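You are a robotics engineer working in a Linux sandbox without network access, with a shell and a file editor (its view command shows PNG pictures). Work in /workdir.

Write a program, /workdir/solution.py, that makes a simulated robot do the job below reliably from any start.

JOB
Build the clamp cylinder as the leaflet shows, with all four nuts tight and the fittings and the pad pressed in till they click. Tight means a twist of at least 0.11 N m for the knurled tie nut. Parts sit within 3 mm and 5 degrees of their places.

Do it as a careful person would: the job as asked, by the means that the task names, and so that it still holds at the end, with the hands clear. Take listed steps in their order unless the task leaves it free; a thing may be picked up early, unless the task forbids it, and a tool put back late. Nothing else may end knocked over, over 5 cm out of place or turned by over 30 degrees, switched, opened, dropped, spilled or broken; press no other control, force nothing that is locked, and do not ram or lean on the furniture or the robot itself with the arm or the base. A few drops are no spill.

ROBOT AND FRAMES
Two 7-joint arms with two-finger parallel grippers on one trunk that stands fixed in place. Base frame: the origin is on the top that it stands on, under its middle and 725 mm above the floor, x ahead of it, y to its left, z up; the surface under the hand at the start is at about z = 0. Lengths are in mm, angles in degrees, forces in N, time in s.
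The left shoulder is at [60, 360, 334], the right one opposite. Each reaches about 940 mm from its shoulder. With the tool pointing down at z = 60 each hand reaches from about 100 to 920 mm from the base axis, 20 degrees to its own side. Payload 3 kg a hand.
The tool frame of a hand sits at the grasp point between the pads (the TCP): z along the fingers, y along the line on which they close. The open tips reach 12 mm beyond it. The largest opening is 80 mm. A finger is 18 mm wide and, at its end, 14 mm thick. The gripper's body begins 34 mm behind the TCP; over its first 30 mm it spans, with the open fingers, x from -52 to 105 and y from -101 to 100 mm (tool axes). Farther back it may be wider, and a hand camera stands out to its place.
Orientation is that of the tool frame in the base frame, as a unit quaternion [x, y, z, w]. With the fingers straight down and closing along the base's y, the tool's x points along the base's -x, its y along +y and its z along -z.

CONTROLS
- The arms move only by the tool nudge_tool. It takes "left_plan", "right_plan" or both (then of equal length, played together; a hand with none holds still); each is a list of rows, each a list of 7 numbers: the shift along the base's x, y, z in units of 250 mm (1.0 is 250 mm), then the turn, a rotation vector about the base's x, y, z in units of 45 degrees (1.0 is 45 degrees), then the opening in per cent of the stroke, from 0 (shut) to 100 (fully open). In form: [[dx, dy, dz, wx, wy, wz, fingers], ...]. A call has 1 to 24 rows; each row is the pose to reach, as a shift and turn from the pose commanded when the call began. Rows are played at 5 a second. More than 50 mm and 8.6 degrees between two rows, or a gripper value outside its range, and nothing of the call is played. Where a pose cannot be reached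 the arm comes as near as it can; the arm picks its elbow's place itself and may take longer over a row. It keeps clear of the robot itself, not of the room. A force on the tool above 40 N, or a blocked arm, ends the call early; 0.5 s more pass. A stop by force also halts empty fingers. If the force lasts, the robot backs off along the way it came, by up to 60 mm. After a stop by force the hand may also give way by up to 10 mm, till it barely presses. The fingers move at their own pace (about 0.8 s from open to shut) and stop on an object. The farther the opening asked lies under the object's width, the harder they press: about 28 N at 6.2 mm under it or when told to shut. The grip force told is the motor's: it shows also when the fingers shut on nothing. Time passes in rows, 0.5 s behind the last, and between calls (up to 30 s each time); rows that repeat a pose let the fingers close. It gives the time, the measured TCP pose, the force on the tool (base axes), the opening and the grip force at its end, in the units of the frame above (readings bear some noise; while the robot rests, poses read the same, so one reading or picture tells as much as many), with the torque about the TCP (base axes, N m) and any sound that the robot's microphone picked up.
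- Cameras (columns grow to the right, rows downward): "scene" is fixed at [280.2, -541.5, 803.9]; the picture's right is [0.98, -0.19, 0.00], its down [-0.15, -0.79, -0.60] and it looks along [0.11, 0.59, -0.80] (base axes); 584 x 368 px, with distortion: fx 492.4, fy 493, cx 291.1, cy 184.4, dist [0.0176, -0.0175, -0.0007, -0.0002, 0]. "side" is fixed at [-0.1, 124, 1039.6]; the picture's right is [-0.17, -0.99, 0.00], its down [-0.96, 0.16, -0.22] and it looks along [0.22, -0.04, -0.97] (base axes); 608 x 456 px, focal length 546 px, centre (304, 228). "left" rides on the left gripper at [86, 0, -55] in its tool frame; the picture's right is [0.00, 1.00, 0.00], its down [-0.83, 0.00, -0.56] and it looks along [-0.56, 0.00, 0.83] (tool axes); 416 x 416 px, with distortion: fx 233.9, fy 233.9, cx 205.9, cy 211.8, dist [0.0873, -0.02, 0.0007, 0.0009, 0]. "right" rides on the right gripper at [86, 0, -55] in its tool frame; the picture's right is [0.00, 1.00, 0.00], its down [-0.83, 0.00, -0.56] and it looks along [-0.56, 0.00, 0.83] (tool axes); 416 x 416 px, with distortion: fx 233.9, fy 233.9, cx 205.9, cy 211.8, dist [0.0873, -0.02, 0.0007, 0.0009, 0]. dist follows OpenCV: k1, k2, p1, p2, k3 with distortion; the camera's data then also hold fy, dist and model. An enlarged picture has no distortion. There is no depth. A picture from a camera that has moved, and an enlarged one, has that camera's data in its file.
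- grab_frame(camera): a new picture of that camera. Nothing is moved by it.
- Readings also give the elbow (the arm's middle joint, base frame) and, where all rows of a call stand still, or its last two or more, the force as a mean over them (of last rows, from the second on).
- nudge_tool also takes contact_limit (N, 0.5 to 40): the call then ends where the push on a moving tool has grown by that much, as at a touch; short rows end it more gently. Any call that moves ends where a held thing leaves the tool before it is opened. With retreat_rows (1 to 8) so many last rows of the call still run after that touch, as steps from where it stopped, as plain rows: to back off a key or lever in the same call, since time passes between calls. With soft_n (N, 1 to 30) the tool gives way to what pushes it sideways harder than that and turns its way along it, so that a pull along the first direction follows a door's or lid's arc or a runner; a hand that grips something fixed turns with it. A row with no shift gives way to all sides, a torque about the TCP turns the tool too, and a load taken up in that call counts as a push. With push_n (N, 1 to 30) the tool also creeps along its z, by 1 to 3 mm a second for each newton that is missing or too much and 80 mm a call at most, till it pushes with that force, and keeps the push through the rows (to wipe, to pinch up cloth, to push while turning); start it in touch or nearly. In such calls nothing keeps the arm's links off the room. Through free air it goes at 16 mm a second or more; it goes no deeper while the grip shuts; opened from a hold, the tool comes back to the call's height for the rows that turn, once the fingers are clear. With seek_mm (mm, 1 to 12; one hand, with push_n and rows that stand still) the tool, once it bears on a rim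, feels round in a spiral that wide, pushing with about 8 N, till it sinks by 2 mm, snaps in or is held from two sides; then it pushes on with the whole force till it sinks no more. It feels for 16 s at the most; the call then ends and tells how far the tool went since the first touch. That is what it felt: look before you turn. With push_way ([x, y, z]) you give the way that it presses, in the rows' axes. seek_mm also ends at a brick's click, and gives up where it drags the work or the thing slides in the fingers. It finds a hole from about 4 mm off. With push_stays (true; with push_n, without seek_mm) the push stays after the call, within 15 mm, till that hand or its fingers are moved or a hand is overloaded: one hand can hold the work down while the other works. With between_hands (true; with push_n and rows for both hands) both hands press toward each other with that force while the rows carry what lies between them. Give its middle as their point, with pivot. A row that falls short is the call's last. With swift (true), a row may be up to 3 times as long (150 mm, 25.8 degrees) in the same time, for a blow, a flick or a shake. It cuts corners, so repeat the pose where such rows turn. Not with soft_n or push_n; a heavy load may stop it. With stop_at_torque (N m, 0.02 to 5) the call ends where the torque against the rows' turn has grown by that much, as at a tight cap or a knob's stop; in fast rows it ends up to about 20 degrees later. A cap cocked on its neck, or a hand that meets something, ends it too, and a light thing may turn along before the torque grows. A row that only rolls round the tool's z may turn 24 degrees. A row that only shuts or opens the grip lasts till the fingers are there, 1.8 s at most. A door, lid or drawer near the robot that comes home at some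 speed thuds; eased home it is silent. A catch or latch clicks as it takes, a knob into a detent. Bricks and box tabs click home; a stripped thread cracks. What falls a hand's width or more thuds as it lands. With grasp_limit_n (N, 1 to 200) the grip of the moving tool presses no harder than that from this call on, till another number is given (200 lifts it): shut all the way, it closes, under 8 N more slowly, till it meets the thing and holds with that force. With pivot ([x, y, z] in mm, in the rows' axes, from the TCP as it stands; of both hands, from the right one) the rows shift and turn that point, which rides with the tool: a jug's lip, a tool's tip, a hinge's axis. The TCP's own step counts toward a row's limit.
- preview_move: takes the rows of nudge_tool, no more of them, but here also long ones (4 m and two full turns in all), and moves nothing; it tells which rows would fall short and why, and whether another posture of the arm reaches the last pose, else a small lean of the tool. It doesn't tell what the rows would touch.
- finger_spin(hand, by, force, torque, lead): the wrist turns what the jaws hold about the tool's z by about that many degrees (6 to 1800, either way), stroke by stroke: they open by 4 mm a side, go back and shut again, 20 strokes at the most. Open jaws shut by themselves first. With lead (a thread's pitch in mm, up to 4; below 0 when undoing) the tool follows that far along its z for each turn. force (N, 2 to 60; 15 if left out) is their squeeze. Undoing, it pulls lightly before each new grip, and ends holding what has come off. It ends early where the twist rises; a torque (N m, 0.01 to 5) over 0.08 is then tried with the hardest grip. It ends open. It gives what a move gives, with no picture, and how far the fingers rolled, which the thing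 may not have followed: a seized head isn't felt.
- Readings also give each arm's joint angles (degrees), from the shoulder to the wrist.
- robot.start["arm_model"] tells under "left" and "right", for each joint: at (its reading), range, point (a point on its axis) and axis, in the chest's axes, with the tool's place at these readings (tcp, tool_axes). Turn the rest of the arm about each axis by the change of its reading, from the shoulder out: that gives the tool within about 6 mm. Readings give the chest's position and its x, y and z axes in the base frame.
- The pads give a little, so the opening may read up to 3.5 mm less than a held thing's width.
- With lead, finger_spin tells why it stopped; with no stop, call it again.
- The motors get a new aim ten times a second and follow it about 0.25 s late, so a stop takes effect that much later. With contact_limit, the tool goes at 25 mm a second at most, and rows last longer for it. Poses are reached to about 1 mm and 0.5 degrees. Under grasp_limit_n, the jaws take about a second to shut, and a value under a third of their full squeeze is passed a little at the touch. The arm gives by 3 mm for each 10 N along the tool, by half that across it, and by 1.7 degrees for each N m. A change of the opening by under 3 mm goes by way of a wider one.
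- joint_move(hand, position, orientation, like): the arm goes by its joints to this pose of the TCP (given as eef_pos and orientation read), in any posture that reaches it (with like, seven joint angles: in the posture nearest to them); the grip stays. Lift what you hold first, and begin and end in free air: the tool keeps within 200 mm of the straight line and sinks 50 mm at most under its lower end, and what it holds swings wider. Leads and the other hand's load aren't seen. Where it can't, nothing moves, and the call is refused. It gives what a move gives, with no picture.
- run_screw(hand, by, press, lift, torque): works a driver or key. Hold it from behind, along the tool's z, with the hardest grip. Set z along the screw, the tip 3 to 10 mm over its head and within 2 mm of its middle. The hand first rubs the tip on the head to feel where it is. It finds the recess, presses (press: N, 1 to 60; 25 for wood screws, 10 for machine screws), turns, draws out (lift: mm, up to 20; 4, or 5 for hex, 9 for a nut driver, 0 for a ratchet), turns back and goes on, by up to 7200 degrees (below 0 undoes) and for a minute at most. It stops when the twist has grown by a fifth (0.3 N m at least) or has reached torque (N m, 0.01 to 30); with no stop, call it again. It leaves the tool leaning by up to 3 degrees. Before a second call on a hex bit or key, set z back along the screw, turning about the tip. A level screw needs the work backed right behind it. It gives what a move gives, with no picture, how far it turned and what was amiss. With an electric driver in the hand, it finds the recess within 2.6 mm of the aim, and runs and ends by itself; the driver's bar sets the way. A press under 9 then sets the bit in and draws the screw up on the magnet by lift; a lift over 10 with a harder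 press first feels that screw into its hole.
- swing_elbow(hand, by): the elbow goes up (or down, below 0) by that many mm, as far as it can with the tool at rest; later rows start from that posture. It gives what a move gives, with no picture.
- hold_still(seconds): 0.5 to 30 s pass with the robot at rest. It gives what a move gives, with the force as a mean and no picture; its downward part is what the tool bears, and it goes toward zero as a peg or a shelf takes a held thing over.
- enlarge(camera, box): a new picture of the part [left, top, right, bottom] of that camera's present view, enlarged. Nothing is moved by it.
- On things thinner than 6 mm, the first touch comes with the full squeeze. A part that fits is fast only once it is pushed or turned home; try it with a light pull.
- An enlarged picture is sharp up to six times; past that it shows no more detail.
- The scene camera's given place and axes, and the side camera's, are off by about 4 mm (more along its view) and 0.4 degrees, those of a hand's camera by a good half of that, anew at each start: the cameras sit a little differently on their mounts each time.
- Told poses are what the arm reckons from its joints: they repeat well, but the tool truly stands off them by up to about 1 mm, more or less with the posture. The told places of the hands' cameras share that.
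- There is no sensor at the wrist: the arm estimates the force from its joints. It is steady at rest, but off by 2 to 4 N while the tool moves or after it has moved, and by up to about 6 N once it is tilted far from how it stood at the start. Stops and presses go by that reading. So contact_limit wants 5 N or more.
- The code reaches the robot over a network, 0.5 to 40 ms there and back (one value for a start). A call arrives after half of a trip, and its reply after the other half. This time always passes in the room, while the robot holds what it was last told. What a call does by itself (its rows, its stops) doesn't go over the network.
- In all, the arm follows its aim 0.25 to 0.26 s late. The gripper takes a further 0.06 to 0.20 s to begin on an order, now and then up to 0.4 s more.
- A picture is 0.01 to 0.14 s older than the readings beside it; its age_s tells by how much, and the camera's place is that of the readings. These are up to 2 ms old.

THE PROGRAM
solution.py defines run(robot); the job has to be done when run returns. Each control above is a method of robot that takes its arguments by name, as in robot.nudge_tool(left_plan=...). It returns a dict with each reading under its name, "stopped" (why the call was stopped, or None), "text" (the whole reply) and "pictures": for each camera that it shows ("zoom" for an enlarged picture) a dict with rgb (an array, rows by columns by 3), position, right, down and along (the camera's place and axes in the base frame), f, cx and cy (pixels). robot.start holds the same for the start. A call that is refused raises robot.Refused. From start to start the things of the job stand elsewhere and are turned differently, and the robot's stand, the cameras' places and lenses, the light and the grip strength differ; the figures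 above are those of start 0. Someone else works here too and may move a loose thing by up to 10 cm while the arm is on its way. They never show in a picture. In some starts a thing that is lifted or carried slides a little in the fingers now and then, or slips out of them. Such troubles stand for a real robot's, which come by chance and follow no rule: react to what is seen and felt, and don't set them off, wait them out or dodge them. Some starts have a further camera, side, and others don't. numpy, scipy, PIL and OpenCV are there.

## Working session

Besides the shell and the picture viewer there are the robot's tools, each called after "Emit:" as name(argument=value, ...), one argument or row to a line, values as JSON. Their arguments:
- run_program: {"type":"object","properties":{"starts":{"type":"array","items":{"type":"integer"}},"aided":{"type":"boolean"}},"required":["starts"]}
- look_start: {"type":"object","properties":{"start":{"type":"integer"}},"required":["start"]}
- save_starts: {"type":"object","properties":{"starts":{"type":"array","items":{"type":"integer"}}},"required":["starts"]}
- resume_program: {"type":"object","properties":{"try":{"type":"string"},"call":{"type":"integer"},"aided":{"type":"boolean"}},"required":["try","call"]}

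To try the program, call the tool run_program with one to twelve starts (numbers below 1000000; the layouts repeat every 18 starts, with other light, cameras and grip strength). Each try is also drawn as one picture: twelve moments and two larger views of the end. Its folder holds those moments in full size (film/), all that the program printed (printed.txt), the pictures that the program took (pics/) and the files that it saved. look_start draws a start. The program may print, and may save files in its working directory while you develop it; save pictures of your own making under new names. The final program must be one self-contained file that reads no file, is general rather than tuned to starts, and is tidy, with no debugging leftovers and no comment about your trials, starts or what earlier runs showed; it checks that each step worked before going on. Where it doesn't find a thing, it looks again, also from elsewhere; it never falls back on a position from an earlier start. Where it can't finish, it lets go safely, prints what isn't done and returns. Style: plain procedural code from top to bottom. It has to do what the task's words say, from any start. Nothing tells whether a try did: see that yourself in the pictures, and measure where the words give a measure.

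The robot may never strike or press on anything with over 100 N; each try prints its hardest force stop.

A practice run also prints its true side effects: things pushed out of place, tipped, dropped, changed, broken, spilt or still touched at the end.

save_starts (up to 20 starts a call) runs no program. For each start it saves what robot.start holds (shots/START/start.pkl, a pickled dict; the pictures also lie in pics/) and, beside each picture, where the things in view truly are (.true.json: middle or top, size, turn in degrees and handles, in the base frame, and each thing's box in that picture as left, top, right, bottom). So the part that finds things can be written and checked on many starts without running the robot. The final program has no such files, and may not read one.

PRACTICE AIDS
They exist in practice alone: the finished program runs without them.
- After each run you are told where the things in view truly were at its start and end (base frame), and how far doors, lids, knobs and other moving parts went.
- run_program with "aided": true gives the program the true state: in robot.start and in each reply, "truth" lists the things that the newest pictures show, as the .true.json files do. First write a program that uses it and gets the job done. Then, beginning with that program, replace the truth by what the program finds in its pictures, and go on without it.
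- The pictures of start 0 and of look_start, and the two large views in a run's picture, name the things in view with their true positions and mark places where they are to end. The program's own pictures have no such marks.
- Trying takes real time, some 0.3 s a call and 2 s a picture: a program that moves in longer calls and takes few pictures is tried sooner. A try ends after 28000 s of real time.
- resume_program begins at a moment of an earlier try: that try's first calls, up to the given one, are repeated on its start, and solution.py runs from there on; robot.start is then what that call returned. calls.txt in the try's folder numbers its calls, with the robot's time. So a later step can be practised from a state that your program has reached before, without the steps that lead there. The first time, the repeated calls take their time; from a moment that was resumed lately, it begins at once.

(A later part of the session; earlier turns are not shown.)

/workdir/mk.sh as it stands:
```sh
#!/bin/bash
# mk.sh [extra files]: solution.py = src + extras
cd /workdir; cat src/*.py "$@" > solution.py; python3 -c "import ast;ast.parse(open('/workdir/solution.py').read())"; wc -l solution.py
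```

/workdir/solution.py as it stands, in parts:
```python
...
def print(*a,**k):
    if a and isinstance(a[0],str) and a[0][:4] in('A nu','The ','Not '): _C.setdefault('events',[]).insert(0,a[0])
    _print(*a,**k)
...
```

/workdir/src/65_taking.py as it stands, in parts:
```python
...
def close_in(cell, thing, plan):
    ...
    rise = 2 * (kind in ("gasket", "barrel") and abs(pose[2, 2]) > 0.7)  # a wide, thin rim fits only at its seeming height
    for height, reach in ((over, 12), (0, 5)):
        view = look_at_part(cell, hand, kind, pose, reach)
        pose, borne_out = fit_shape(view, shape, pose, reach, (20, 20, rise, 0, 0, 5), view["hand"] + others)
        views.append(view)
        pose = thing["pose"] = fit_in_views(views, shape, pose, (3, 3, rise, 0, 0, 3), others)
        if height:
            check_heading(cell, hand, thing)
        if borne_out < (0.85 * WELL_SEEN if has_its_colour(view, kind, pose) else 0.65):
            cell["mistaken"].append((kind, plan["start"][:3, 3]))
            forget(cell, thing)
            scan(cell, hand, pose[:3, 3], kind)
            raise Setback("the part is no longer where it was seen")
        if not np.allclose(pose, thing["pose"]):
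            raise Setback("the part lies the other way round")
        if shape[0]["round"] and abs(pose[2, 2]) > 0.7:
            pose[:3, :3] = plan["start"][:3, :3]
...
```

```bash
cd /workdir && sed -n 260,510p src/70_assembly.py
```

```text
        others = surroundings(cell, find(cell, "foot"))
        costs, postures = awkwardness(cell, [hand], stroke, CLEAR_OF_NUT, others, 4, 50)[hand]
        for i, j in itertools.combinations(range(len(angles)), 2):
            cost = fixed + costs[i:j + 1].max() + 16 * (8 / (j - i) - 1)
            if j - i > 2 and cost < best["cost"] and np.ptp(postures[i:j + 1, 6]) < 180:
                best = {"cost": cost, "hand": hand, "nut": nut, "half": (angles[j] - angles[i]) / 2,
                        "axis": rolled(axis, 0, (angles[i] + angles[j]) / 2), "bias": (angles[i] + angles[j]) / 2}
    return best if "hand" in best else None


def go_to_nut(cell, nut):
    """Brings open fingers round a nut; returns the plan for turning it."""
    plan = plan_turning(cell, nut)
    if plan is None:
        raise NotDone("no hand can turn a nut where the foot stands")
    hand, views = plan["hand"], []
    take_over(cell, hand)
    cell["opening"][hand] = CLEAR_OF_NUT + 2
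    on_foot = inverse(find(cell, "foot")["pose"]) @ plan["axis"]
    travel(cell, hand, rolled(plan["axis"], 74, 0))
    for height, reach in ((40, 15), (24, 3)):
        plan["axis"] = locate_foot(cell, hand, views, reach) @ on_foot
        move_to(cell, hand, rolled(plan["axis"], height, 0), 12)
    return plan


def centre_on_nut(cell, plan):
    """Shifts the plan's axis onto the nut, across the camera's view; returns the nut's gap to the head."""
    nut, across = plan["nut"], tool_pose(cell, plan["hand"])[:3, 1]
    pose = shift(*apply(plan["axis"], [0, 0, -13])) @ shift(z=nut["at"][2] - HEAD_TOP - 13)
    view = look_at_part(cell, plan["hand"], "nut", pose, 7)
    freedom = np.zeros((6, 6))
    freedom[:3, 0], freedom[2, 1] = 3 * across, 3
    found, borne_out = fit_shape(view, SHAPES["nut"], pose, 4, freedom, view["hand"], np.array([across, [0, 0, 1]]))
    if borne_out > 0.8 * WELL_SEEN:
        step = found[:3, 3] - pose[:3, 3]
        plan["axis"] = shift(*step[:2]) @ plan["axis"]
        nut["at"] = nut["at"] + [0, 0, step[2]]
    elif not has_its_colour(view, "nut", pose):
        cell["built"].pop()
        raise Setback("the nut has come off its rod")
    return nut["at"][2] - HEAD_TOP


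def roll_through(cell, plan, height, stops, pace=23.5):
    """Centres the hand on the plan's axis, then rolls it to each stop, a pair of an angle and an opening."""
    hand, now = plan["hand"], tool_pose(cell, plan["hand"])
    angle = step_between(plan["axis"], now)[5]
    rows = [row(step_between(now, rolled(plan["axis"], height, angle)), cell["opening"][hand])]
    for goal, opening in stops:
        for angle in np.linspace(angle, goal, int(abs(goal - angle) / pace) + 2)[1:]:
            rows.append(row(step_between(now, rolled(plan["axis"], height, angle)), opening))
    cell["opening"][hand] = stops[-1][1]
    if call(cell, "nudge_tool", **{hand + "_plan": rows})["stopped"]:
        raise Setback("the hand was stopped while it turned a nut")


def run_down(cell, plan):
    """Turns a nut with a light grip till it is down on the head, looking at it from either end of the stroke."""
    half, seen, turned = plan["half"], [], 0
    back, forth = [(half, CLEAR_OF_NUT)], [(-half, LIGHT_ON_NUT)]
    repeats = (22 // int(2 * half / 23.5 + 1) - 1) // 2
    roll_through(cell, plan, 23, back)
    for count in range(40):
        seen.append(centre_on_nut(cell, plan))
        if count > 3 and turned > 1.15 * 360 * seen[0] and seen[-1] < 2 and sum(seen[-4:-2]) - sum(seen[-2:]) < 0.6:
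            return
        if count % 2:
            roll_through(cell, plan, 22.5, (back + forth) * repeats + back)
        else:
            roll_through(cell, plan, 22.5, (forth + back) * repeats + forth + [(-half, CLEAR_OF_NUT)])
        turned += (2 * repeats + 1) * half
    raise Setback("the nut does not go down")


def tighten(cell, plan):
    """Turns a nut with the hardest grip till most of the last strokes have met more than the asked twist."""
    hand, half, met = plan["hand"], min(plan["half"], 22), []
    middle = np.clip(-plan["bias"], half - plan["half"], plan["half"] - half)
    new_grip = [(middle + half, CLEAR_OF_NUT), (middle + half, 0)]
    stroke_end = [(middle - half, 0), (middle - half, CLEAR_OF_NUT)]
    roll_through(cell, plan, 23, new_grip[:1])
    centre_on_nut(cell, plan)
    for count in range(45):
        roll_through(cell, plan, 17, stroke_end * (count > 0) + new_grip, 15)
        stroke = move_to(cell, hand, rolled(plan["axis"], 17, middle - half), stop_at_torque=TIGHT + TWIST_NOISE)
        met.append(bool(stroke["stopped"]))
        if sum(met[-7:]) > 3:
            break
    else:
        print("A nut is down on the head and turned with the hardest grip, but its twist could not be felt.")
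    roll_through(cell, plan, 17, stroke_end, 15)
    plan["nut"]["at"] = np.array([*plan["nut"]["at"][:2], HEAD_TOP])
    nudge(cell, hand, [0, 0, 45], 12)


# ---------------------------------------------------------------- the foot

def is_workable(cell, pose):
    """Whether the hands could do every step with the foot at a pose."""
    loose = [thing for thing in cell["things"] if thing["kind"] != "foot"]
    foot = {"kind": "foot", "pose": pose, "support": 1.0}
    early = dict(cell, things=loose + [foot], built=STACK)
    late = dict(early, things=[thing for thing in loose if thing["kind"] not in GRIPS] + [foot])
    nearby = [thing for thing in loose if thing["kind"] in GRIPS and length((thing["pose"] - pose)[:2, 3]) < 250]
    return (all(can_be_gripped(late, step["kind"], pose @ shift(*step["at"]), surroundings(late), 3) for step in CLICKED)
            and all(plan_turning(late, nut) for nut in NUTS)
            and all(can_be_gripped(early, thing["kind"], thing["pose"], surroundings(early, thing), 3)
                    for thing in nearby))


def better_places(cell, foot):
    """Poses to which the foot can slide, first those that lie near and leave room round it and before its port."""
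    poses = np.array([shift(x, y) @ turn(z=heading(foot["pose"]) + yaw) for x in range(200, 581, 20)
                      for y in range(-240, 341, 20) for yaw in range(-100, 101, 25)])
    fixed = surroundings(dict(cell, things=things_of(cell, "leaflet")))
    spots = poses[:, None, :3, 3] + np.array([[0, 0, 120], [-130, 0, 90]]) @ poses[:, :3, :3].transpose(0, 2, 1)
    room = np.min([distance_to(shape, at, spots) for shape, at in fixed], axis=0)
    steps = np.array([step_between(foot["pose"], pose) for pose in poses])
    merit = np.minimum(room - [220, 130], 0).sum(axis=1) - 0.4 * length(steps[:, :2]) - 0.4 * abs(steps[:, 5])
    chosen, plate, others = [foot["pose"]], SHAPES["foot"][:1], surroundings(cell, foot)
    for pose in poses[np.argsort(-merit)]:
        if all(length(step_between(other, pose)) > 35 for other in chosen) and gaps(plate, [pose], others)[0] > 15:
            if gaps(plate, straight(foot["pose"], pose, 12), others).min() > 6:
                chosen.append(pose)
                yield pose


def plan_slide(cell, foot, goal):
    """A hand and grasp that can go with the foot all the way to a goal, or None."""
    plan = plan_transfer(cell, foot, [goal])
    if plan:
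        hand, tools = plan["hand"], np.array([foot["pose"], *straight(foot["pose"], goal, 15)]) @ plan["hold"]
        cost, postures = awkwardness(cell, [hand], tools, OPEN, surroundings(cell, foot), 2.5, 0)[hand]
        if np.isfinite(cost).all() and abs(np.diff(postures, axis=0)).max() < 25:
            return plan
    return None


def slide_foot(cell, foot, plan):
    """The foot is too heavy to be carried safely, so the hand just takes its weight and slides it."""
    hand = plan["hand"]
    take_hold(cell, foot, plan)
    step = step_between(tool_pose(cell, hand), plan["goal"] @ inverse(cell["held"][hand]["pose"])) * [1, 1, 0, 0, 0, 1]
    nudge(cell, hand, [0, 0, 5], 2)
    stopped = play(cell, hand, [step * share for share in np.sin(np.linspace(0, np.pi / 2, 24)) ** 2])["stopped"]
    nudge(cell, hand, [0, 0, -5], 2)
    leave_on_table(cell, hand)
    if stopped:
        raise Setback("the foot did not slide all the way")


def place_foot(cell):
    """Leaves the foot where it stands, unless it is too cramped there."""
    foot = find(cell, "foot")
    if not is_workable(cell, foot["pose"]):
        for pose in itertools.islice(better_places(cell, foot), 25):
            plan = is_workable(cell, pose) and plan_slide(cell, foot, pose)
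            if plan:
                slide_foot(cell, foot, plan)
                return


# ---------------------------------------------------------------- the job

def get_ready(cell):
    """Lifts both hands over all that stands on the table, checks their cameras and finds the parts."""
    for hand in HANDS:
        nudge(cell, hand, [0, 0, 390 - tool_pose(cell, hand)[2, 3]], 45)
    lookouts = sorted(LOOKOUTS[:2], key=lambda lookout: abs(tool_pose(cell, lookout[0])[1, 3]))
    for hand, x, y, z, yaw, tilt in lookouts:
        travel(cell, hand, shift(x, y, z) @ pointing_down(yaw, tilt))
        calibrate_camera(cell, hand)
    search(cell, lambda: not any(is_missing(cell, kind) for kind in SHAPES))


def do_step(cell, number):
    if len(cell["built"]) == number:
        add_part(cell, STEPS[number])
    if STEPS[number]["kind"] == "nut":
        plan = go_to_nut(cell, cell["built"][number])
        run_down(cell, plan)
        tighten(cell, plan)


def recover(cell):
    """Opens fingers that hold no part and lifts the hands clear."""
    for hand in HANDS:
        if cell["held"][hand] and has_slipped(cell, hand):
            kind, cell["held"][hand] = cell["held"][hand]["kind"], None
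            carried = (tool_pose(cell, hand) - cell["last seen"][kind])[:3, 3]
            cell["last seen"][kind] = shift(*carried / 2) @ cell["last seen"][kind]
        if not cell["held"][hand] and cell["opening"][hand] < CLEAR_OF_NUT:
            open_fingers(cell, hand, max(width(cell, hand) + FINGER_ROOM, CLEAR_OF_NUT))
        height = tool_pose(cell, hand)[2, 3]
        if height < 165:
            nudge(cell, hand, [0, 0, max(45, 100 - height)], 15)


def keep_trying(cell, tries, action, *arguments):
    """Runs an action, and after a setback again from its beginning."""
    for tries_left in reversed(range(tries)):
        try:
            return action(cell, *arguments)
        except Setback as setback:
            recover(cell)
            if not tries_left:
                raise NotDone(str(setback)) from setback


def stand_back(cell):
    """Sets down what is still held and takes both hands away from the work."""
    hand = busy_hand(cell)
    if hand:
        try:
            give_back(cell, hand)
        except Setback:
            for _ in range(5):
                if nudge(cell, hand, [0, 0, -90], 4, contact_limit=6)["stopped"]:
                    break
            open_fingers(cell, hand, OPEN)
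    recover(cell)
    for hand in HANDS:
        take_over(cell, hand)


def run(robot):
    cell = {"robot": robot, "reading": robot.start, "heard": "", "lens": robot.start["pictures"],
            "arm": {hand: read_arm(robot.start, hand) for hand in HANDS},
            "mount": dict.fromkeys(HANDS, CAMERA), "opening": dict.fromkeys(HANDS, OPEN),
            "held": dict.fromkeys(HANDS), "table colour": {}, "things": [], "last seen": {}, "mistaken": [],
            "built": [], "unreached": []}
    number = 0
    try:
        keep_trying(cell, 3, get_ready)
        with contextlib.suppress(NotDone):
            keep_trying(cell, 4, place_foot)
        for number in range(len(STEPS)):
            keep_trying(cell, 25, do_step, number)
    except (NotDone, Setback) as trouble:
        print(f"Not done: {', '.join(step['kind'] for step in STEPS[number:])} ({trouble}).")
    try:
        stand_back(cell)
    except Setback as trouble:
        print(f"The hands are not parked: {trouble}.")
```

```bash
cd /workdir && sed -i 's/if borne_out < (0.85 \* WELL_SEEN if has_its_colour/if borne_out < (0.75 * WELL_SEEN if has_its_colour/' src/65_taking.py && ./mk.sh && python3 - <<'E'
import ast,re,builtins
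src=open('solution.py').read()
t=ast.parse(src)
defs=[]
for n in t.body:
    if isinstance(n,(ast.FunctionDef,ast.ClassDef)): defs.append(n.name)
    elif isinstance(n,ast.Assign):
        for x in ast.walk(n.targets[0]):
            if isinstance(x,ast.Name): defs.append(x.id)
    elif isinstance(n,(ast.Import,ast.ImportFrom)):
        for a in n.names: defs.append((a.asname or a.name).split('.')[0])
for d in defs:
    if len(re.findall(r'\b'+d+r'\b',src))<2: print('unused',d)
print(max(len(l) for l in src.splitlines()))
print([l for l in src.splitlines() if 'print(' in l or 'open(' in l or 'pickle' in l or 'truth' in l])
E
head -30 solution.py
```

```text
2023 solution.py
unused run
125
['        print(f"The {kind} was felt to go in, but could not be made out in its seat.")', '        print("A nut is down on the head and turned with the hardest grip, but its twist could not be felt.")', '        print(f"Not done: {\', \'.join(step[\'kind\'] for step in STEPS[number:])} ({trouble}).")', '        print(f"The hands are not parked: {trouble}.")']
"""Builds the clamp cylinder as its leaflet shows.

Lengths are in mm, angles in degrees, forces in N. A pose is a 4 x 4 matrix in the base frame.
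Parts are found by fitting their outlines to pictures of the hand cameras.
"""
import contextlib
import itertools

import cv2
import numpy as np
from scipy.spatial.distance import cdist
from scipy.spatial.transform import Rotation


class Setback(Exception):
    """Something went amiss, and the step can be begun again."""


class NotDone(Exception):
    """A step that cannot be finished."""


# ---------------------------------------------------------------- poses

def shift(x=0.0, y=0.0, z=0.0):
    pose = np.eye(4)
    pose[:3, 3] = x, y, z
    return pose
```

Emit:
run_program(
  starts=[144,145,146,147,148,149,150,151,152,153],
)

```text
start 144: the program ran to its end; ended at 1063 s after 653 calls; force stops 0; side effects: none; picture: runs/042_start144/film.png
truly, at the start (base frame, mm): cylinder foot middle [329.0, 106.0, 60.0], turned 33.0 degrees; barrel gasket middle [209.0, 270.0, 14.0], turned -68.0 degrees; cylinder barrel middle [237.0, 374.0, 30.0], turned 56.0 degrees; piston middle [342.0, 418.0, 50.0], turned -70.0 degrees; buffer ring middle [174.0, 27.0, 5.0], turned -60.0 degrees; cylinder head middle [260.0, -141.0, 10.0], turned 5.0 degrees; rod bush middle [189.0, -208.0, 11.0], turned 133.0 degrees; knurled tie nut middle [348.0, -183.0, 7.0], turned 98.0 degrees; knurled tie nut middle [154.0, 115.0, 7.0], turned -101.0 degrees; knurled tie nut middle [209.0, 80.0, 7.0], turned -123.0 degrees; knurled tie nut middle [364.0, -246.0, 7.0], turned 89.0 degrees; red air fitting middle [357.0, 268.0, 16.0], turned -72.0 degrees; blue air fitting middle [342.0, -48.0, 16.0], turned -55.0 degrees; pressure pad middle [377.0, 224.0, 9.0], turned -92.0 degrees; cylinder leaflet middle [542.0, 274.0, 133.0], turned -89.0 degrees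; fitting block middle [395.0, -100.0, 10.0], turned -90.0 degrees
truly, at the end (base frame, mm): cylinder foot middle [326.0, 103.0, 60.0], turned 32.0 degrees; barrel gasket middle [326.0, 102.0, 32.0], turned -107.0 degrees; cylinder barrel middle [325.0, 103.0, 64.0], turned 108.0 degrees; piston middle [325.0, 103.0, 90.0], turned -109.0 degrees; buffer ring middle [325.0, 103.0, 61.0], turned -118.0 degrees; cylinder head middle [339.0, 112.0, 100.0], turned 31.0 degrees; rod bush middle [325.0, 103.0, 109.0], turned 104.0 degrees; knurled tie nut middle [297.0, 110.0, 117.0], turned -158.0 degrees; knurled tie nut middle [333.0, 132.0, 117.0], turned -89.0 degrees; knurled tie nut middle [319.0, 74.0, 117.0], turned -103.0 degrees; knurled tie nut middle [355.0, 96.0, 117.0], turned 111.0 degrees; red air fitting middle [283.0, 77.0, 36.0], turned 140.0 degrees; blue air fitting middle [368.0, 129.0, 115.0], turned -5.0 degrees; pressure pad middle [325.0, 103.0, 139.0], turned -100.0 degrees; cylinder leaflet middle [551.0, 274.0, 133.0], turned -89.0 degrees

start 145: the program ran to its end; ended at 970 s after 568 calls; force stops 0; side effects: none; picture: runs/042_start145/film.png
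truly, at the start (base frame, mm): cylinder foot middle [401.0, 284.0, 60.0], turned 121.0 degrees; barrel gasket middle [224.0, 137.0, 14.0], turned -84.0 degrees; cylinder barrel middle [423.0, -37.0, 30.0], turned -60.0 degrees; piston middle [471.0, 43.0, 50.0], turned -172.0 degrees; buffer ring middle [150.0, 58.0, 5.0], turned 147.0 degrees; cylinder head middle [121.0, -121.0, 10.0], turned -53.0 degrees; rod bush middle [268.0, -318.0, 11.0], turned -105.0 degrees; knurled tie nut middle [275.0, -46.0, 7.0], turned 103.0 degrees; knurled tie nut middle [364.0, -80.0, 7.0], turned -118.0 degrees; knurled tie nut middle [330.0, -227.0, 7.0], turned -173.0 degrees; knurled tie nut middle [307.0, 18.0, 7.0], turned -65.0 degrees; red air fitting middle [278.0, -127.0, 16.0], turned -23.0 degrees; blue air fitting middle [290.0, -266.0, 16.0], turned 111.0 degrees; pressure pad middle [344.0, 110.0, 9.0], turned -113.0 degrees; cylinder leaflet middle [618.0, 163.0, 133.0], turned -88.0 degrees; fitting block middle [445.0, -250.0, 10.0], turned -90.0 degrees
truly, at the end (base frame, mm): cylinder foot middle [401.0, 284.0, 60.0], turned 120.0 degrees; barrel gasket middle [402.0, 284.0, 32.0], turned -58.0 degrees; cylinder barrel middle [401.0, 284.0, 64.0], turned -46.0 degrees; piston middle [401.0, 284.0, 90.0], turned -121.0 degrees; buffer ring middle [401.0, 285.0, 61.0], turned 57.0 degrees; cylinder head middle [393.0, 298.0, 100.0], turned 120.0 degrees; rod bush middle [400.0, 284.0, 109.0], turned 157.0 degrees; knurled tie nut middle [372.0, 292.0, 117.0], turned 111.0 degrees; knurled tie nut middle [409.0, 313.0, 117.0], turned -149.0 degrees; knurled tie nut middle [394.0, 256.0, 117.0], turned 164.0 degrees; knurled tie nut middle [430.0, 277.0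, 117.0], turned -106.0 degrees; red air fitting middle [426.0, 241.0, 36.0], turned -114.0 degrees; blue air fitting middle [376.0, 327.0, 115.0], turned -142.0 degrees; pressure pad middle [401.0, 284.0, 139.0], turned -112.0 degrees

start 146: the program ran to its end; ended at 1327 s after 705 calls; force stops 0; side effects: none; picture: runs/042_start146/film.png
truly, at the start (base frame, mm): cylinder foot middle [316.0, 116.0, 60.0], turned 2.0 degrees; barrel gasket middle [293.0, 240.0, 14.0], turned -111.0 degrees; cylinder barrel middle [451.0, 271.0, 30.0], turned -156.0 degrees; piston middle [141.0, 56.0, 50.0], turned -114.0 degrees; buffer ring middle [88.0, 224.0, 5.0], turned -178.0 degrees; cylinder head middle [216.0, -197.0, 10.0], turned 65.0 degrees; rod bush middle [521.0, -195.0, 11.0], turned 106.0 degrees; knurled tie nut middle [408.0, 35.0, 7.0], turned 157.0 degrees; knurled tie nut middle [400.0, -217.0, 7.0], turned -131.0 degrees; knurled tie nut middle [276.0, -77.0, 7.0], turned 108.0 degrees; knurled tie nut middle [181.0, -42.0, 7.0], turned 129.0 degrees; red air fitting middle [451.0, 84.0, 16.0], turned -117.0 degrees; blue air fitting middle [552.0, -59.0, 16.0], turned 142.0 degrees; pressure pad middle [354.0, 317.0, 9.0], turned -102.0 degrees; cylinder leaflet middle [610.0, 239.0, 133.0], turned -91.0 degrees; fitting block middle [445.0, -100.0, 10.0], turned -90.0 degrees
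truly, at the end (base frame, mm): cylinder foot middle [305.0, 110.0, 60.0], turned 1.0 degrees; barrel gasket middle [305.0, 110.0, 32.0], turned -91.0 degrees; cylinder barrel middle [305.0, 111.0, 64.0], turned -99.0 degrees; piston middle [305.0, 111.0, 90.0], turned -132.0 degrees; buffer ring middle [305.0, 112.0, 61.0], turned -93.0 degrees; cylinder head middle [321.0, 111.0, 100.0], turned 1.0 degrees; rod bush middle [305.0, 111.0, 109.0], turned -71.0 degrees; knurled tie nut middle [327.0, 90.0, 117.0], turned 161.0 degrees; knurled tie nut middle [284.0, 131.0, 117.0], turned -136.0 degrees; knurled tie nut middle [285.0, 89.0, 117.0], turned 79.0 degrees; knurled tie nut middle [326.0, 132.0, 117.0], turned 105.0 degrees; red air fitting middle [255.0, 109.0, 36.0], turned 174.0 degrees; blue air fitting middle [355.0, 111.0, 115.0], turned -137.0 degrees; pressure pad middle [305.0, 111.0, 139.0], turned -80.0 degrees

start 147: the program ran to its end; ended at 938 s after 560 calls; force stops 0; side effects: none; picture: runs/042_start147/film.png
truly, at the start (base frame, mm): cylinder foot middle [343.0, 153.0, 60.0], turned -156.0 degrees; barrel gasket middle [246.0, 288.0, 14.0], turned -77.0 degrees; cylinder barrel middle [552.0, 86.0, 30.0], turned -66.0 degrees; piston middle [161.0, 214.0, 50.0], turned 146.0 degrees; buffer ring middle [409.0, 308.0, 5.0], turned 145.0 degrees; cylinder head middle [174.0, -84.0, 10.0], turned -123.0 degrees; rod bush middle [138.0, 105.0, 11.0], turned -134.0 degrees; knurled tie nut middle [368.0, -43.0, 7.0], turned -78.0 degrees; knurled tie nut middle [466.0, 96.0, 7.0], turned 133.0 degrees; knurled tie nut middle [169.0, -200.0, 7.0], turned 40.0 degrees; knurled tie nut middle [187.0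, 115.0, 7.0], turned -176.0 degrees; red air fitting middle [225.0, 65.0, 16.0], turned -149.0 degrees; blue air fitting middle [516.0, -75.0, 16.0], turned -130.0 degrees; pressure pad middle [194.0, 388.0, 9.0], turned -83.0 degrees; cylinder leaflet middle [616.0, 393.0, 133.0], turned -93.0 degrees; fitting block middle [445.0, -50.0, 10.0], turned -90.0 degrees
truly, at the end (base frame, mm): cylinder foot middle [343.0, 151.0, 60.0], turned -160.0 degrees; barrel gasket middle [344.0, 151.0, 32.0], turned -59.0 degrees; cylinder barrel middle [343.0, 151.0, 64.0], turned -65.0 degrees; piston middle [344.0, 151.0, 90.0], turned 176.0 degrees; buffer ring middle [344.0, 152.0, 61.0], turned 147.0 degrees; cylinder head middle [328.0, 145.0, 100.0], turned -160.0 degrees; rod bush middle [344.0, 151.0, 109.0], turned 35.0 degrees; knurled tie nut middle [316.0, 163.0, 117.0], turned -127.0 degrees; knurled tie nut middle [370.0, 138.0, 117.0], turned 142.0 degrees; knurled tie nut middle [356.0, 178.0, 117.0], turned -83.0 degrees; knurled tie nut middle [331.0, 124.0, 117.0], turned 76.0 degrees; red air fitting middle [390.0, 168.0, 36.0], turned -48.0 degrees; blue air fitting middle [297.0, 134.0, 115.0], turned -97.0 degrees; pressure pad middle [344.0, 151.0, 139.0], turned -63.0 degrees; cylinder leaflet middle [616.0, 393.0, 133.0], turned -93.0 degrees

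start 148: the program ran to its end; ended at 927 s after 553 calls; force stops 0; side effects: none; picture: runs/042_start148/film.png
truly, at the start (base frame, mm): cylinder foot middle [309.0, 385.0, 60.0], turned -27.0 degrees; barrel gasket middle [209.0, 171.0, 14.0], turned -100.0 degrees; cylinder barrel middle [315.0, 144.0, 30.0], turned 160.0 degrees; piston middle [256.0, -66.0, 50.0], turned -91.0 degrees; buffer ring middle [99.0, 240.0, 5.0], turned -178.0 degrees; cylinder head middle [333.0, -298.0, 10.0], turned -137.0 degrees; rod bush middle [521.0, -169.0, 11.0], turned -157.0 degrees; knurled tie nut middle [501.0, -117.0, 7.0], turned 62.0 degrees; knurled tie nut middle [342.0, -23.0, 7.0], turned 134.0 degrees; knurled tie nut middle [241.0, -254.0, 7.0], turned 13.0 degrees; knurled tie nut middle [270.0, -219.0, 7.0], turned -66.0 degrees; red air fitting middle [97.0, -29.0, 16.0], turned 149.0 degrees; blue air fitting middle [446.0, 61.0, 16.0], turned -14.0 degrees; pressure pad middle [166.0, 8.0, 9.0], turned -54.0 degrees; cylinder leaflet middle [573.0, 287.0, 133.0], turned -92.0 degrees; fitting block middle [395.0, -150.0, 10.0], turned -90.0 degrees
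truly, at the end (base frame, mm): cylinder foot middle [323.0, 334.0, 60.0], turned -54.0 degrees; barrel gasket middle [322.0, 335.0, 32.0], turned -74.0 degrees; cylinder barrel middle [323.0, 335.0, 64.0], turned -144.0 degrees; piston middle [323.0, 336.0, 90.0], turned -123.0 degrees; buffer ring middle [323.0, 335.0, 61.0], turned -162.0 degrees; cylinder head middle [333.0, 322.0, 100.0], turned -55.0 degrees; rod bush middle [323.0, 336.0, 109.0], turned 15.0 degrees; knurled tie nut middle [328.0, 364.0, 117.0], turned 77.0 degrees; knurled tie nut middle [352.0, 330.0, 117.0], turned 176.0 degrees; knurled tie nut middle [318.0, 305.0, 117.0], turned -172.0 degrees; knurled tie nut middle [294.0, 339.0, 117.0], turned -163.0 degrees; red air fitting middle [294.0, 375.0, 36.0], turned -107.0 degrees; blue air fitting middle [352.0, 295.0, 115.0], turned 57.0 degrees; pressure pad middle [323.0, 336.0, 139.0], turned -128.0 degrees; cylinder leaflet middle [573.0, 287.0, 133.0], turned -92.0 degrees

start 149: the program ran to its end; ended at 927 s after 557 calls; force stops 0; side effects: none; picture: runs/042_start149/film.png
truly, at the start (base frame, mm): cylinder foot middle [308.0, -37.0, 60.0], turned -129.0 degrees; barrel gasket middle [314.0, 160.0, 14.0], turned -62.0 degrees; cylinder barrel middle [302.0, 330.0, 30.0], turned -80.0 degrees; piston middle [131.0, 22.0, 50.0], turned -86.0 degrees; buffer ring middle [432.0, 313.0, 5.0], turned 153.0 degrees; cylinder head middle [59.0, -131.0, 10.0], turned 153.0 degrees; rod bush middle [581.0, -153.0, 11.0], turned -113.0 degrees; knurled tie nut middle [421.0, -92.0, 7.0], turned 105.0 degrees; knurled tie nut middle [436.0, -139.0, 7.0], turned -42.0 degrees; knurled tie nut middle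 [228.0, -187.0, 7.0], turned 175.0 degrees; knurled tie nut middle [162.0, -68.0, 7.0], turned 72.0 degrees; red air fitting middle [370.0, -174.0, 16.0], turned -126.0 degrees; blue air fitting middle [241.0, -153.0, 16.0], turned -6.0 degrees; pressure pad middle [434.0, 227.0, 9.0], turned 161.0 degrees; cylinder leaflet middle [609.0, 214.0, 133.0], turned -88.0 degrees; fitting block middle [445.0, -250.0, 10.0], turned -90.0 degrees
truly, at the end (base frame, mm): cylinder foot middle [302.0, -37.0, 60.0], turned -139.0 degrees; barrel gasket middle [302.0, -36.0, 32.0], turned -62.0 degrees; cylinder barrel middle [302.0, -38.0, 64.0], turned -91.0 degrees; piston middle [302.0, -37.0, 90.0], turned -76.0 degrees; buffer ring middle [302.0, -37.0, 61.0], turned 70.0 degrees; cylinder head middle [290.0, -48.0, 100.0], turned -139.0 degrees; rod bush middle [303.0, -37.0, 109.0], turned 131.0 degrees; knurled tie nut middle [300.0, -67.0, 117.0], turned 28.0 degrees; knurled tie nut middle [331.0, -39.0, 117.0], turned -156.0 degrees; knurled tie nut middle [272.0, -35.0, 117.0], turned 99.0 degrees; knurled tie nut middle [304.0, -7.0, 117.0], turned -6.0 degrees; red air fitting middle [339.0, -4.0, 36.0], turned 56.0 degrees; blue air fitting middle [265.0, -70.0, 115.0], turned -5.0 degrees; pressure pad middle [302.0, -37.0, 139.0], turned 123.0 degrees

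start 150: the program ran to its end; ended at 1537 s after 811 calls; force stops 0; side effects: none; picture: runs/042_start150/film.png
truly, at the start (base frame, mm): cylinder foot middle [194.0, 62.0, 60.0], turned -176.0 degrees; barrel gasket middle [222.0, 220.0, 14.0], turned -128.0 degrees; cylinder barrel middle [93.0, 155.0, 30.0], turned 106.0 degrees; piston middle [467.0, 220.0, 50.0], turned 88.0 degrees; buffer ring middle [407.0, 363.0, 5.0], turned 118.0 degrees; cylinder head middle [100.0, -195.0, 10.0], turned 139.0 degrees; rod bush middle [311.0, -150.0, 11.0], turned -91.0 degrees; knurled tie nut middle [355.0, -46.0, 7.0], turned -3.0 degrees; knurled tie nut middle [532.0, -112.0, 7.0], turned -99.0 degrees; knurled tie nut middle [217.0, -171.0, 7.0], turned -105.0 degrees; knurled tie nut middle [234.0, -96.0, 7.0], turned 94.0 degrees; red air fitting middle [550.0, -48.0, 16.0], turned -10.0 degrees; blue air fitting middle [368.0, 203.0, 16.0], turned 25.0 degrees; pressure pad middle [439.0, 34.0, 9.0], turned 38.0 degrees; cylinder leaflet middle [629.0, 250.0, 133.0], turned -90.0 degrees; fitting block middle [445.0, -150.0, 10.0], turned -90.0 degrees
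truly, at the end (base frame, mm): cylinder foot middle [194.0, 68.0, 60.0], turned -177.0 degrees; barrel gasket middle [195.0, 68.0, 32.0], turned -108.0 degrees; cylinder barrel middle [195.0, 68.0, 64.0], turned 162.0 degrees; piston middle [194.0, 68.0, 90.0], turned 29.0 degrees; buffer ring middle [194.0, 68.0, 61.0], turned 33.0 degrees; cylinder head middle [178.0, 67.0, 100.0], turned -177.0 degrees; rod bush middle [194.0, 68.0, 109.0], turned 111.0 degrees; knurled tie nut middle [174.0, 46.0, 117.0], turned -39.0 degrees; knurled tie nut middle [216.0, 48.0, 117.0], turned -46.0 degrees; knurled tie nut middle [214.0, 90.0, 117.0], turned 140.0 degrees; knurled tie nut middle [173.0, 88.0, 117.0], turned -44.0 degrees; red air fitting middle [244.0, 70.0, 36.0], turned 51.0 degrees; blue air fitting middle [145.0, 65.0, 115.0], turned 67.0 degrees; pressure pad middle [194.0, 68.0, 139.0], turned 51.0 degrees
A nut is down on the head and turned with the hardest grip, but its twist could not be felt.
A nut is down on the head and turned with the hardest grip, but its twist could not be felt.
A nut is down on the head and turned with the hardest grip, but its twist could not be felt.

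start 151: the program ran to its end; ended at 962 s after 589 calls; force stops 0; side effects: none; picture: runs/042_start151/film.png
truly, at the start (base frame, mm): cylinder foot middle [172.0, -22.0, 60.0], turned -4.0 degrees; barrel gasket middle [243.0, 192.0, 14.0], turned -75.0 degrees; cylinder barrel middle [352.0, 224.0, 30.0], turned -142.0 degrees; piston middle [327.0, 5.0, 50.0], turned 62.0 degrees; buffer ring middle [304.0, 77.0, 5.0], turned -58.0 degrees; cylinder head middle [339.0, -267.0, 10.0], turned -102.0 degrees; rod bush middle [165.0, -216.0, 11.0], turned 76.0 degrees; knurled tie nut middle [210.0, 90.0, 7.0], turned -43.0 degrees; knurled tie nut middle [440.0, -36.0, 7.0], turned 35.0 degrees; knurled tie nut middle [479.0, -323.0, 7.0], turned 54.0 degrees; knurled tie nut middle [593.0, -189.0, 7.0], turned -50.0 degrees; red air fitting middle [387.0, -17.0, 16.0], turned 128.0 degrees; blue air fitting middle [341.0, 161.0, 16.0], turned -62.0 degrees; pressure pad middle [261.0, 290.0, 9.0], turned 47.0 degrees; cylinder leaflet middle [629.0, 250.0, 133.0], turned -90.0 degrees; fitting block middle [445.0, -150.0, 10.0], turned -90.0 degrees
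truly, at the end (base frame, mm): cylinder foot middle [272.0, -136.0, 60.0], turned -5.0 degrees; barrel gasket middle [272.0, -135.0, 32.0], turned -22.0 degrees; cylinder barrel middle [272.0, -135.0, 64.0], turned 173.0 degrees; piston middle [272.0, -135.0, 90.0], turned 67.0 degrees; buffer ring middle [272.0, -136.0, 61.0], turned -152.0 degrees; cylinder head middle [288.0, -137.0, 100.0], turned -6.0 degrees; rod bush middle [272.0, -135.0, 109.0], turned -77.0 degrees; knurled tie nut middle [295.0, -117.0, 117.0], turned -152.0 degrees; knurled tie nut middle [249.0, -155.0, 117.0], turned -59.0 degrees; knurled tie nut middle [291.0, -159.0, 117.0], turned 21.0 degrees; knurled tie nut middle [253.0, -113.0, 117.0], turned -53.0 degrees; red air fitting middle [222.0, -131.0, 36.0], turned -38.0 degrees; blue air fitting middle [321.0, -140.0, 115.0], turned -28.0 degrees; pressure pad middle [272.0, -135.0, 139.0], turned 101.0 degrees

start 152: the program ran to its end; ended at 1385 s after 797 calls; force stops 0; side effects: none; picture: runs/042_start152/film.png
truly, at the start (base frame, mm): cylinder foot middle [434.0, 230.0, 60.0], turned -89.0 degrees; barrel gasket middle [212.0, 46.0, 14.0], turned -81.0 degrees; cylinder barrel middle [263.0, -61.0, 30.0], turned -28.0 degrees; piston middle [268.0, 242.0, 50.0], turned 107.0 degrees; buffer ring middle [347.0, 304.0, 5.0], turned 75.0 degrees; cylinder head middle [412.0, -91.0, 10.0], turned -103.0 degrees; rod bush middle [207.0, -148.0, 11.0], turned 93.0 degrees; knurled tie nut middle [337.0, -55.0, 7.0], turned 155.0 degrees; knurled tie nut middle [333.0, -212.0, 7.0], turned 140.0 degrees; knurled tie nut middle [234.0, -267.0, 7.0], turned 149.0 degrees; knurled tie nut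 middle [316.0, -162.0, 7.0], turned -3.0 degrees; red air fitting middle [527.0, -119.0, 16.0], turned 46.0 degrees; blue air fitting middle [339.0, -290.0, 16.0], turned -120.0 degrees; pressure pad middle [461.0, 69.0, 9.0], turned -12.0 degrees; cylinder leaflet middle [621.0, 150.0, 133.0], turned -88.0 degrees; fitting block middle [445.0, -250.0, 10.0], turned -90.0 degrees
truly, at the end (base frame, mm): cylinder foot middle [433.0, 229.0, 60.0], turned -89.0 degrees; barrel gasket middle [434.0, 229.0, 32.0], turned -69.0 degrees; cylinder barrel middle [433.0, 230.0, 64.0], turned 23.0 degrees; piston middle [433.0, 230.0, 90.0], turned 91.0 degrees; buffer ring middle [433.0, 230.0, 61.0], turned 85.0 degrees; cylinder head middle [434.0, 213.0, 100.0], turned -89.0 degrees; rod bush middle [433.0, 230.0, 109.0], turned -1.0 degrees; knurled tie nut middle [454.0, 208.0, 117.0], turned 10.0 degrees; knurled tie nut middle [454.0, 250.0, 117.0], turned 88.0 degrees; knurled tie nut middle [412.0, 250.0, 117.0], turned -131.0 degrees; knurled tie nut middle [412.0, 208.0, 117.0], turned 65.0 degrees; red air fitting middle [432.0, 279.0, 36.0], turned -123.0 degrees; blue air fitting middle [434.0, 180.0, 115.0], turned -129.0 degrees; pressure pad middle [433.0, 230.0, 139.0], turned -12.0 degrees
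A nut is down on the head and turned with the hardest grip, but its twist could not be felt.

start 153: the program ran to its end; ended at 1034 s after 612 calls; force stops 0; side effects: none; picture: runs/042_start153/film.png
truly, at the start (base frame, mm): cylinder foot middle [319.0, 8.0, 60.0], turned 63.0 degrees; barrel gasket middle [252.0, 222.0, 14.0], turned -87.0 degrees; cylinder barrel middle [399.0, 145.0, 30.0], turned -128.0 degrees; piston middle [252.0, 305.0, 50.0], turned 34.0 degrees; buffer ring middle [145.0, -42.0, 5.0], turned -15.0 degrees; cylinder head middle [212.0, -141.0, 10.0], turned 98.0 degrees; rod bush middle [580.0, 40.0, 11.0], turned 62.0 degrees; knurled tie nut middle [458.0, 139.0, 7.0], turned 63.0 degrees; knurled tie nut middle [234.0, 117.0, 7.0], turned -170.0 degrees; knurled tie nut middle [222.0, -310.0, 7.0], turned 152.0 degrees; knurled tie nut middle [375.0, -170.0, 7.0], turned 112.0 degrees; red air fitting middle [405.0, -135.0, 8.0], turned -126.0 degrees; blue air fitting middle [422.0, 60.0, 16.0], turned 29.0 degrees; pressure pad middle [329.0, 162.0, 9.0], turned 24.0 degrees; cylinder leaflet middle [588.0, 289.0, 133.0], turned -88.0 degrees; fitting block middle [443.0, -129.0, 10.0], turned -91.0 degrees
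truly, at the end (base frame, mm): cylinder foot middle [317.0, 11.0, 60.0], turned 60.0 degrees; barrel gasket middle [317.0, 11.0, 32.0], turned -147.0 degrees; cylinder barrel middle [317.0, 11.0, 64.0], turned -161.0 degrees; piston middle [316.0, 11.0, 90.0], turned -17.0 degrees; buffer ring middle [316.0, 12.0, 61.0], turned 14.0 degrees; cylinder head middle [325.0, 25.0, 100.0], turned 59.0 degrees; rod bush middle [316.0, 11.0, 109.0], turned -81.0 degrees; knurled tie nut middle [346.0, 19.0, 117.0], turned 10.0 degrees; knurled tie nut middle [310.0, 40.0, 117.0], turned -171.0 degrees; knurled tie nut middle [325.0, -18.0, 117.0], turned -161.0 degrees; knurled tie nut middle [288.0, 4.0, 117.0], turned 60.0 degrees; red air fitting middle [292.0, -32.0, 36.0], turned -130.0 degrees; blue air fitting middle [342.0, 54.0, 115.0], turned 50.0 degrees; pressure pad middle [316.0, 11.0, 139.0], turned -18.0 degrees; cylinder leaflet middle [588.0, 289.0, 133.0], turned -88.0 degrees
```

```bash
cd /workdir && cat dev/dbg.py && cat dev/res.py && ls runs/042_start150 && grep -n "stop_at_torque" runs/042_start150/calls.txt | wc -l && sed -n 1,5p runs/042_start150/calls.txt && for s in 144 145 146 147 148 149 150 151 152 153; do echo $s $(grep -c "stop_at_torque" runs/042_start$s/calls.txt); done
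```

```text
# ======== development only
import pickle,time,traceback
np.set_printoptions(precision=1,suppress=True,linewidth=200)
LOG=[];_T0=time.time();_C={}
def _p(*a): print('%6.1f'%_C['cell']['reading']['t'] if _C else '',*a)
def _pose(P): return '%s h%.0f l%.0f'%(P[:3,3],heading(P),lean(P))
_take=take_view
def take_view(cell,hand,box):
    v=_take(cell,hand,box); LOG.append(dict(v,rgb=v['rgb'].astype(np.uint8),side=hand,t=cell['reading']['t'],n=len(LOG),things=[dict(t) for t in cell['things']],built=[dict(b) for b in cell['built']],held=dict(cell['held'][hand] or {}),by=[f.name for f in traceback.extract_stack()[-6:-1]]));v['n']=len(LOG)-1;_C['calls']=_C.get('calls',0)+1;return v
_call=call
def call(cell,control,**k):
    _C['cell']=cell;_C['calls']=_C.get('calls',0)+1
    try: r=_call(cell,control,**k)
    except Setback as e: _p('   REFUSED',control,str(e)[:300]);raise
    h=k.get('hand') or ('left' if 'left_plan' in k else 'right')
    if control!='hold_still':
        _p('   #%d'%_C['calls'],h[0],control[:5],len(k.get(h+'_plan',[])),{a:b for a,b in k.items() if a in('contact_limit','push_n','seek_mm','stop_at_torque')} or '',r[h+'_eef_pos'],'F',r[h+'_contact_force'],'w',r[h+'_width'],r[h+'_grip_force'],np.array(r[h+'_joint angles']).astype(int),r.get('heard') or '',(r['stopped'] or '')[11:110])
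    if 'crack' in str(r.get('heard')): _ev('CRACK')
    if r.get('truth'): _C['truth']=r['truth']
    return r
def _wrap(name,after=None,before=None):
    f=globals()[name]
    def g(*a,**k):
        t=time.time()
        if before: _p(name,before(*a,**k))
        try: r=f(*a,**k)
        except (Setback,NotDone) as e:
            if not hasattr(e,'told'): e.told=1;_p('!! %s in %s: %s'%(type(e).__name__,name,e));_C.setdefault('events',[]).append('%.0f %s: %s'%(_C['cell']['reading']['t'],_C.get('kind'),e))
            raise
        if after: _p(' ',name,after(r,*a,**k),'(%.1fs)'%(time.time()-t))
        return r
    globals()[name]=g
def _mark(cell,tag):
    _C['kind']=tag
    pickle.dump({k:v for k,v in cell.items() if k not in('robot','reading')},open('cell_%d.pkl'%_C.get('calls',0),'wb'))
    return '========== %s call %d real %.0f'%(tag,_C.get('calls',0),time.time()-_T0)
_wrap('recognise',lambda r,c,v,kinds,px,lv:'v%d %s %s -> %s'%(v['n'],kinds,[int(x) for x in lv],r and (r['kind'],round(r['support'],2),_pose(r['pose']))))
_wrap('find_leaflet',lambda r,v:(round(r['support'],2),r['pose'] is not None and _pose(r['pose'])))
_wrap('forget',lambda r,c,t:t['kind'])
_wrap('calibrate_camera',lambda r,c,h:(step_between(CAMERA,c['mount'][h])))
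_wrap('plan_transfer',lambda r,c,t,g:r and (r['hand'],round(r['cost']),'tilt %.0f'%(180-lean(r['hold'])),_pose(t['pose'])))
_wrap('route',lambda r,c,h,g:r and len(r))
_wrap('is_workable',lambda r,c,p:(r,_pose(p)))
_cg=check_grip
def check_grip(c,h):
    b=c['held'][h]['pose'];r=_cg(c,h)
    if c['held'][h]['pose'] is not b: _ev('SLIDE %s'%step_between(b,c['held'][h]['pose']))
    return r
def _ev(x): _p('!!',x);_C.setdefault('events',[]).append('%.0f %s: %s'%(_C['cell']['reading']['t'],_C.get('kind'),x))
_wrap('check_grip')
_wrap('is_seated',lambda r,*a:r or _ev('NOT SEEN SEATED'))
_wrap('fit_in_views',lambda r,v,s,p,*a:(_pose(r),step_between(p,r)))
_wrap('line_up',lambda r,*a:_pose(r))
_wrap('lower',lambda r,c,h,s,z,sl:'want %.1f got %.1f off %s'%(z,height_over(c,h,s),((tool_pose(c,h)@c['held'][h]['pose'])-s)[:2,3]))
_wrap('centre_on_nut',lambda r,c,p:'gap %.2f axis %s'%(r,p['axis'][:3,3]))
_wrap('add_part',None,lambda c,s:_mark(c,s['kind']))
_wrap('place_foot',None,lambda c:_mark(c,'foot'))
_wrap('go_to_nut',lambda r,*a:(r['hand'],r['half'],r['bias']),lambda c,n:_mark(c,'turning'))
for _n in ('travel','pick_up','set_in','put_down','make_handy','run_down','tighten','find','give_back','fetch','do_step','close_in','take_hold','slide_foot','locate_foot'): _wrap(_n)
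_wrap('look_over',None,lambda c,s:s)
_wrap('vantage_near',lambda r,c,h,t:(step_between(t,r)[:2],round(foot_in_sight(c,h,r),2)))
_wrap('make_handy',None,lambda c,t:_pose(t['pose']))
_wrap('put_down',None,lambda c,h,g:_pose(g))
_fit=fit_shape
def fit_shape(view,shape,pose,*a,**k):
    r=_fit(view,shape,pose,*a,**k);who=traceback.extract_stack()[-2].name
    if who not in('<genexpr>','<listcomp>'): _p('    fit',who,'v%s'%view.get('n'),'%.2f'%r[1],step_between(pose,r[0]))
    return r
_print=print
def print(*a,**k):
    if a and isinstance(a[0],str) and a[0][:4] in('A nu','The ','Not '): _C.setdefault('events',[]).insert(0,a[0])
    _print(*a,**k)
_run=run
def run(robot):
    try: _run(robot)
    except Exception: traceback.print_exc(file=__import__('sys').stdout);_C.setdefault('events',[]).append(traceback.format_exc()[-400:])
    finally:
        for v in LOG: v['rgb']=cv2.imencode('.png',v['rgb'])[1]
        pickle.dump(LOG,open('log.pkl','wb'))
    print(" "*1500)
    print('END t=%.0f real=%.0f built=%d'%(_C['cell']['reading']['t'],time.time()-_T0,len(_C['cell']['built'])),_C.get('events',[])[:8])
def resume(robot,path):
    cell=pickle.load(open('/workdir/runs/'+path,'rb'));cell.update(robot=robot,reading=robot.start);_C['cell']=cell;return cell
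def tru(name,above=-1): return [(t['centre'],t['yaw'],t['tilt']) for t in _C.get('truth',[]) if name in t['name'] and t['centre'][2]>above]
def extra(r): return {k:v for k,v in r.items() if not k.startswith(('left_','right_','chest')) and k not in('text','truth','pictures','t','arm_model') and v is not None}
def new_cell(robot):
    return {"robot": robot, "reading": robot.start, "heard": "", "lens": robot.start.get("pictures"),
            "arm": {hand: read_arm(robot.start, hand) for hand in HANDS},
            "mount": dict.fromkeys(HANDS, CAMERA), "opening": dict.fromkeys(HANDS, OPEN),
            "held": dict.fromkeys(HANDS), "table colour": {}, "things": [], "built": [], "unreached":[],"last seen":{},"mistaken":[]}
def upgrade(cell):
    cell['last seen']={k:(v if v.ndim==2 else shift(*v)) for k,v in cell['last seen'].items()};return cell
calls.txt
film
film.png
pics
printed.txt
solution.py
0
1 0.8 s nudge_tool
2 1.9 s nudge_tool
3 3.4 s nudge_tool
4 3.5 s enlarge
5 3.5 s enlarge
144 0
145 0
146 0
147 0
148 0
149 0
150 0
151 0
152 0
153 0
```

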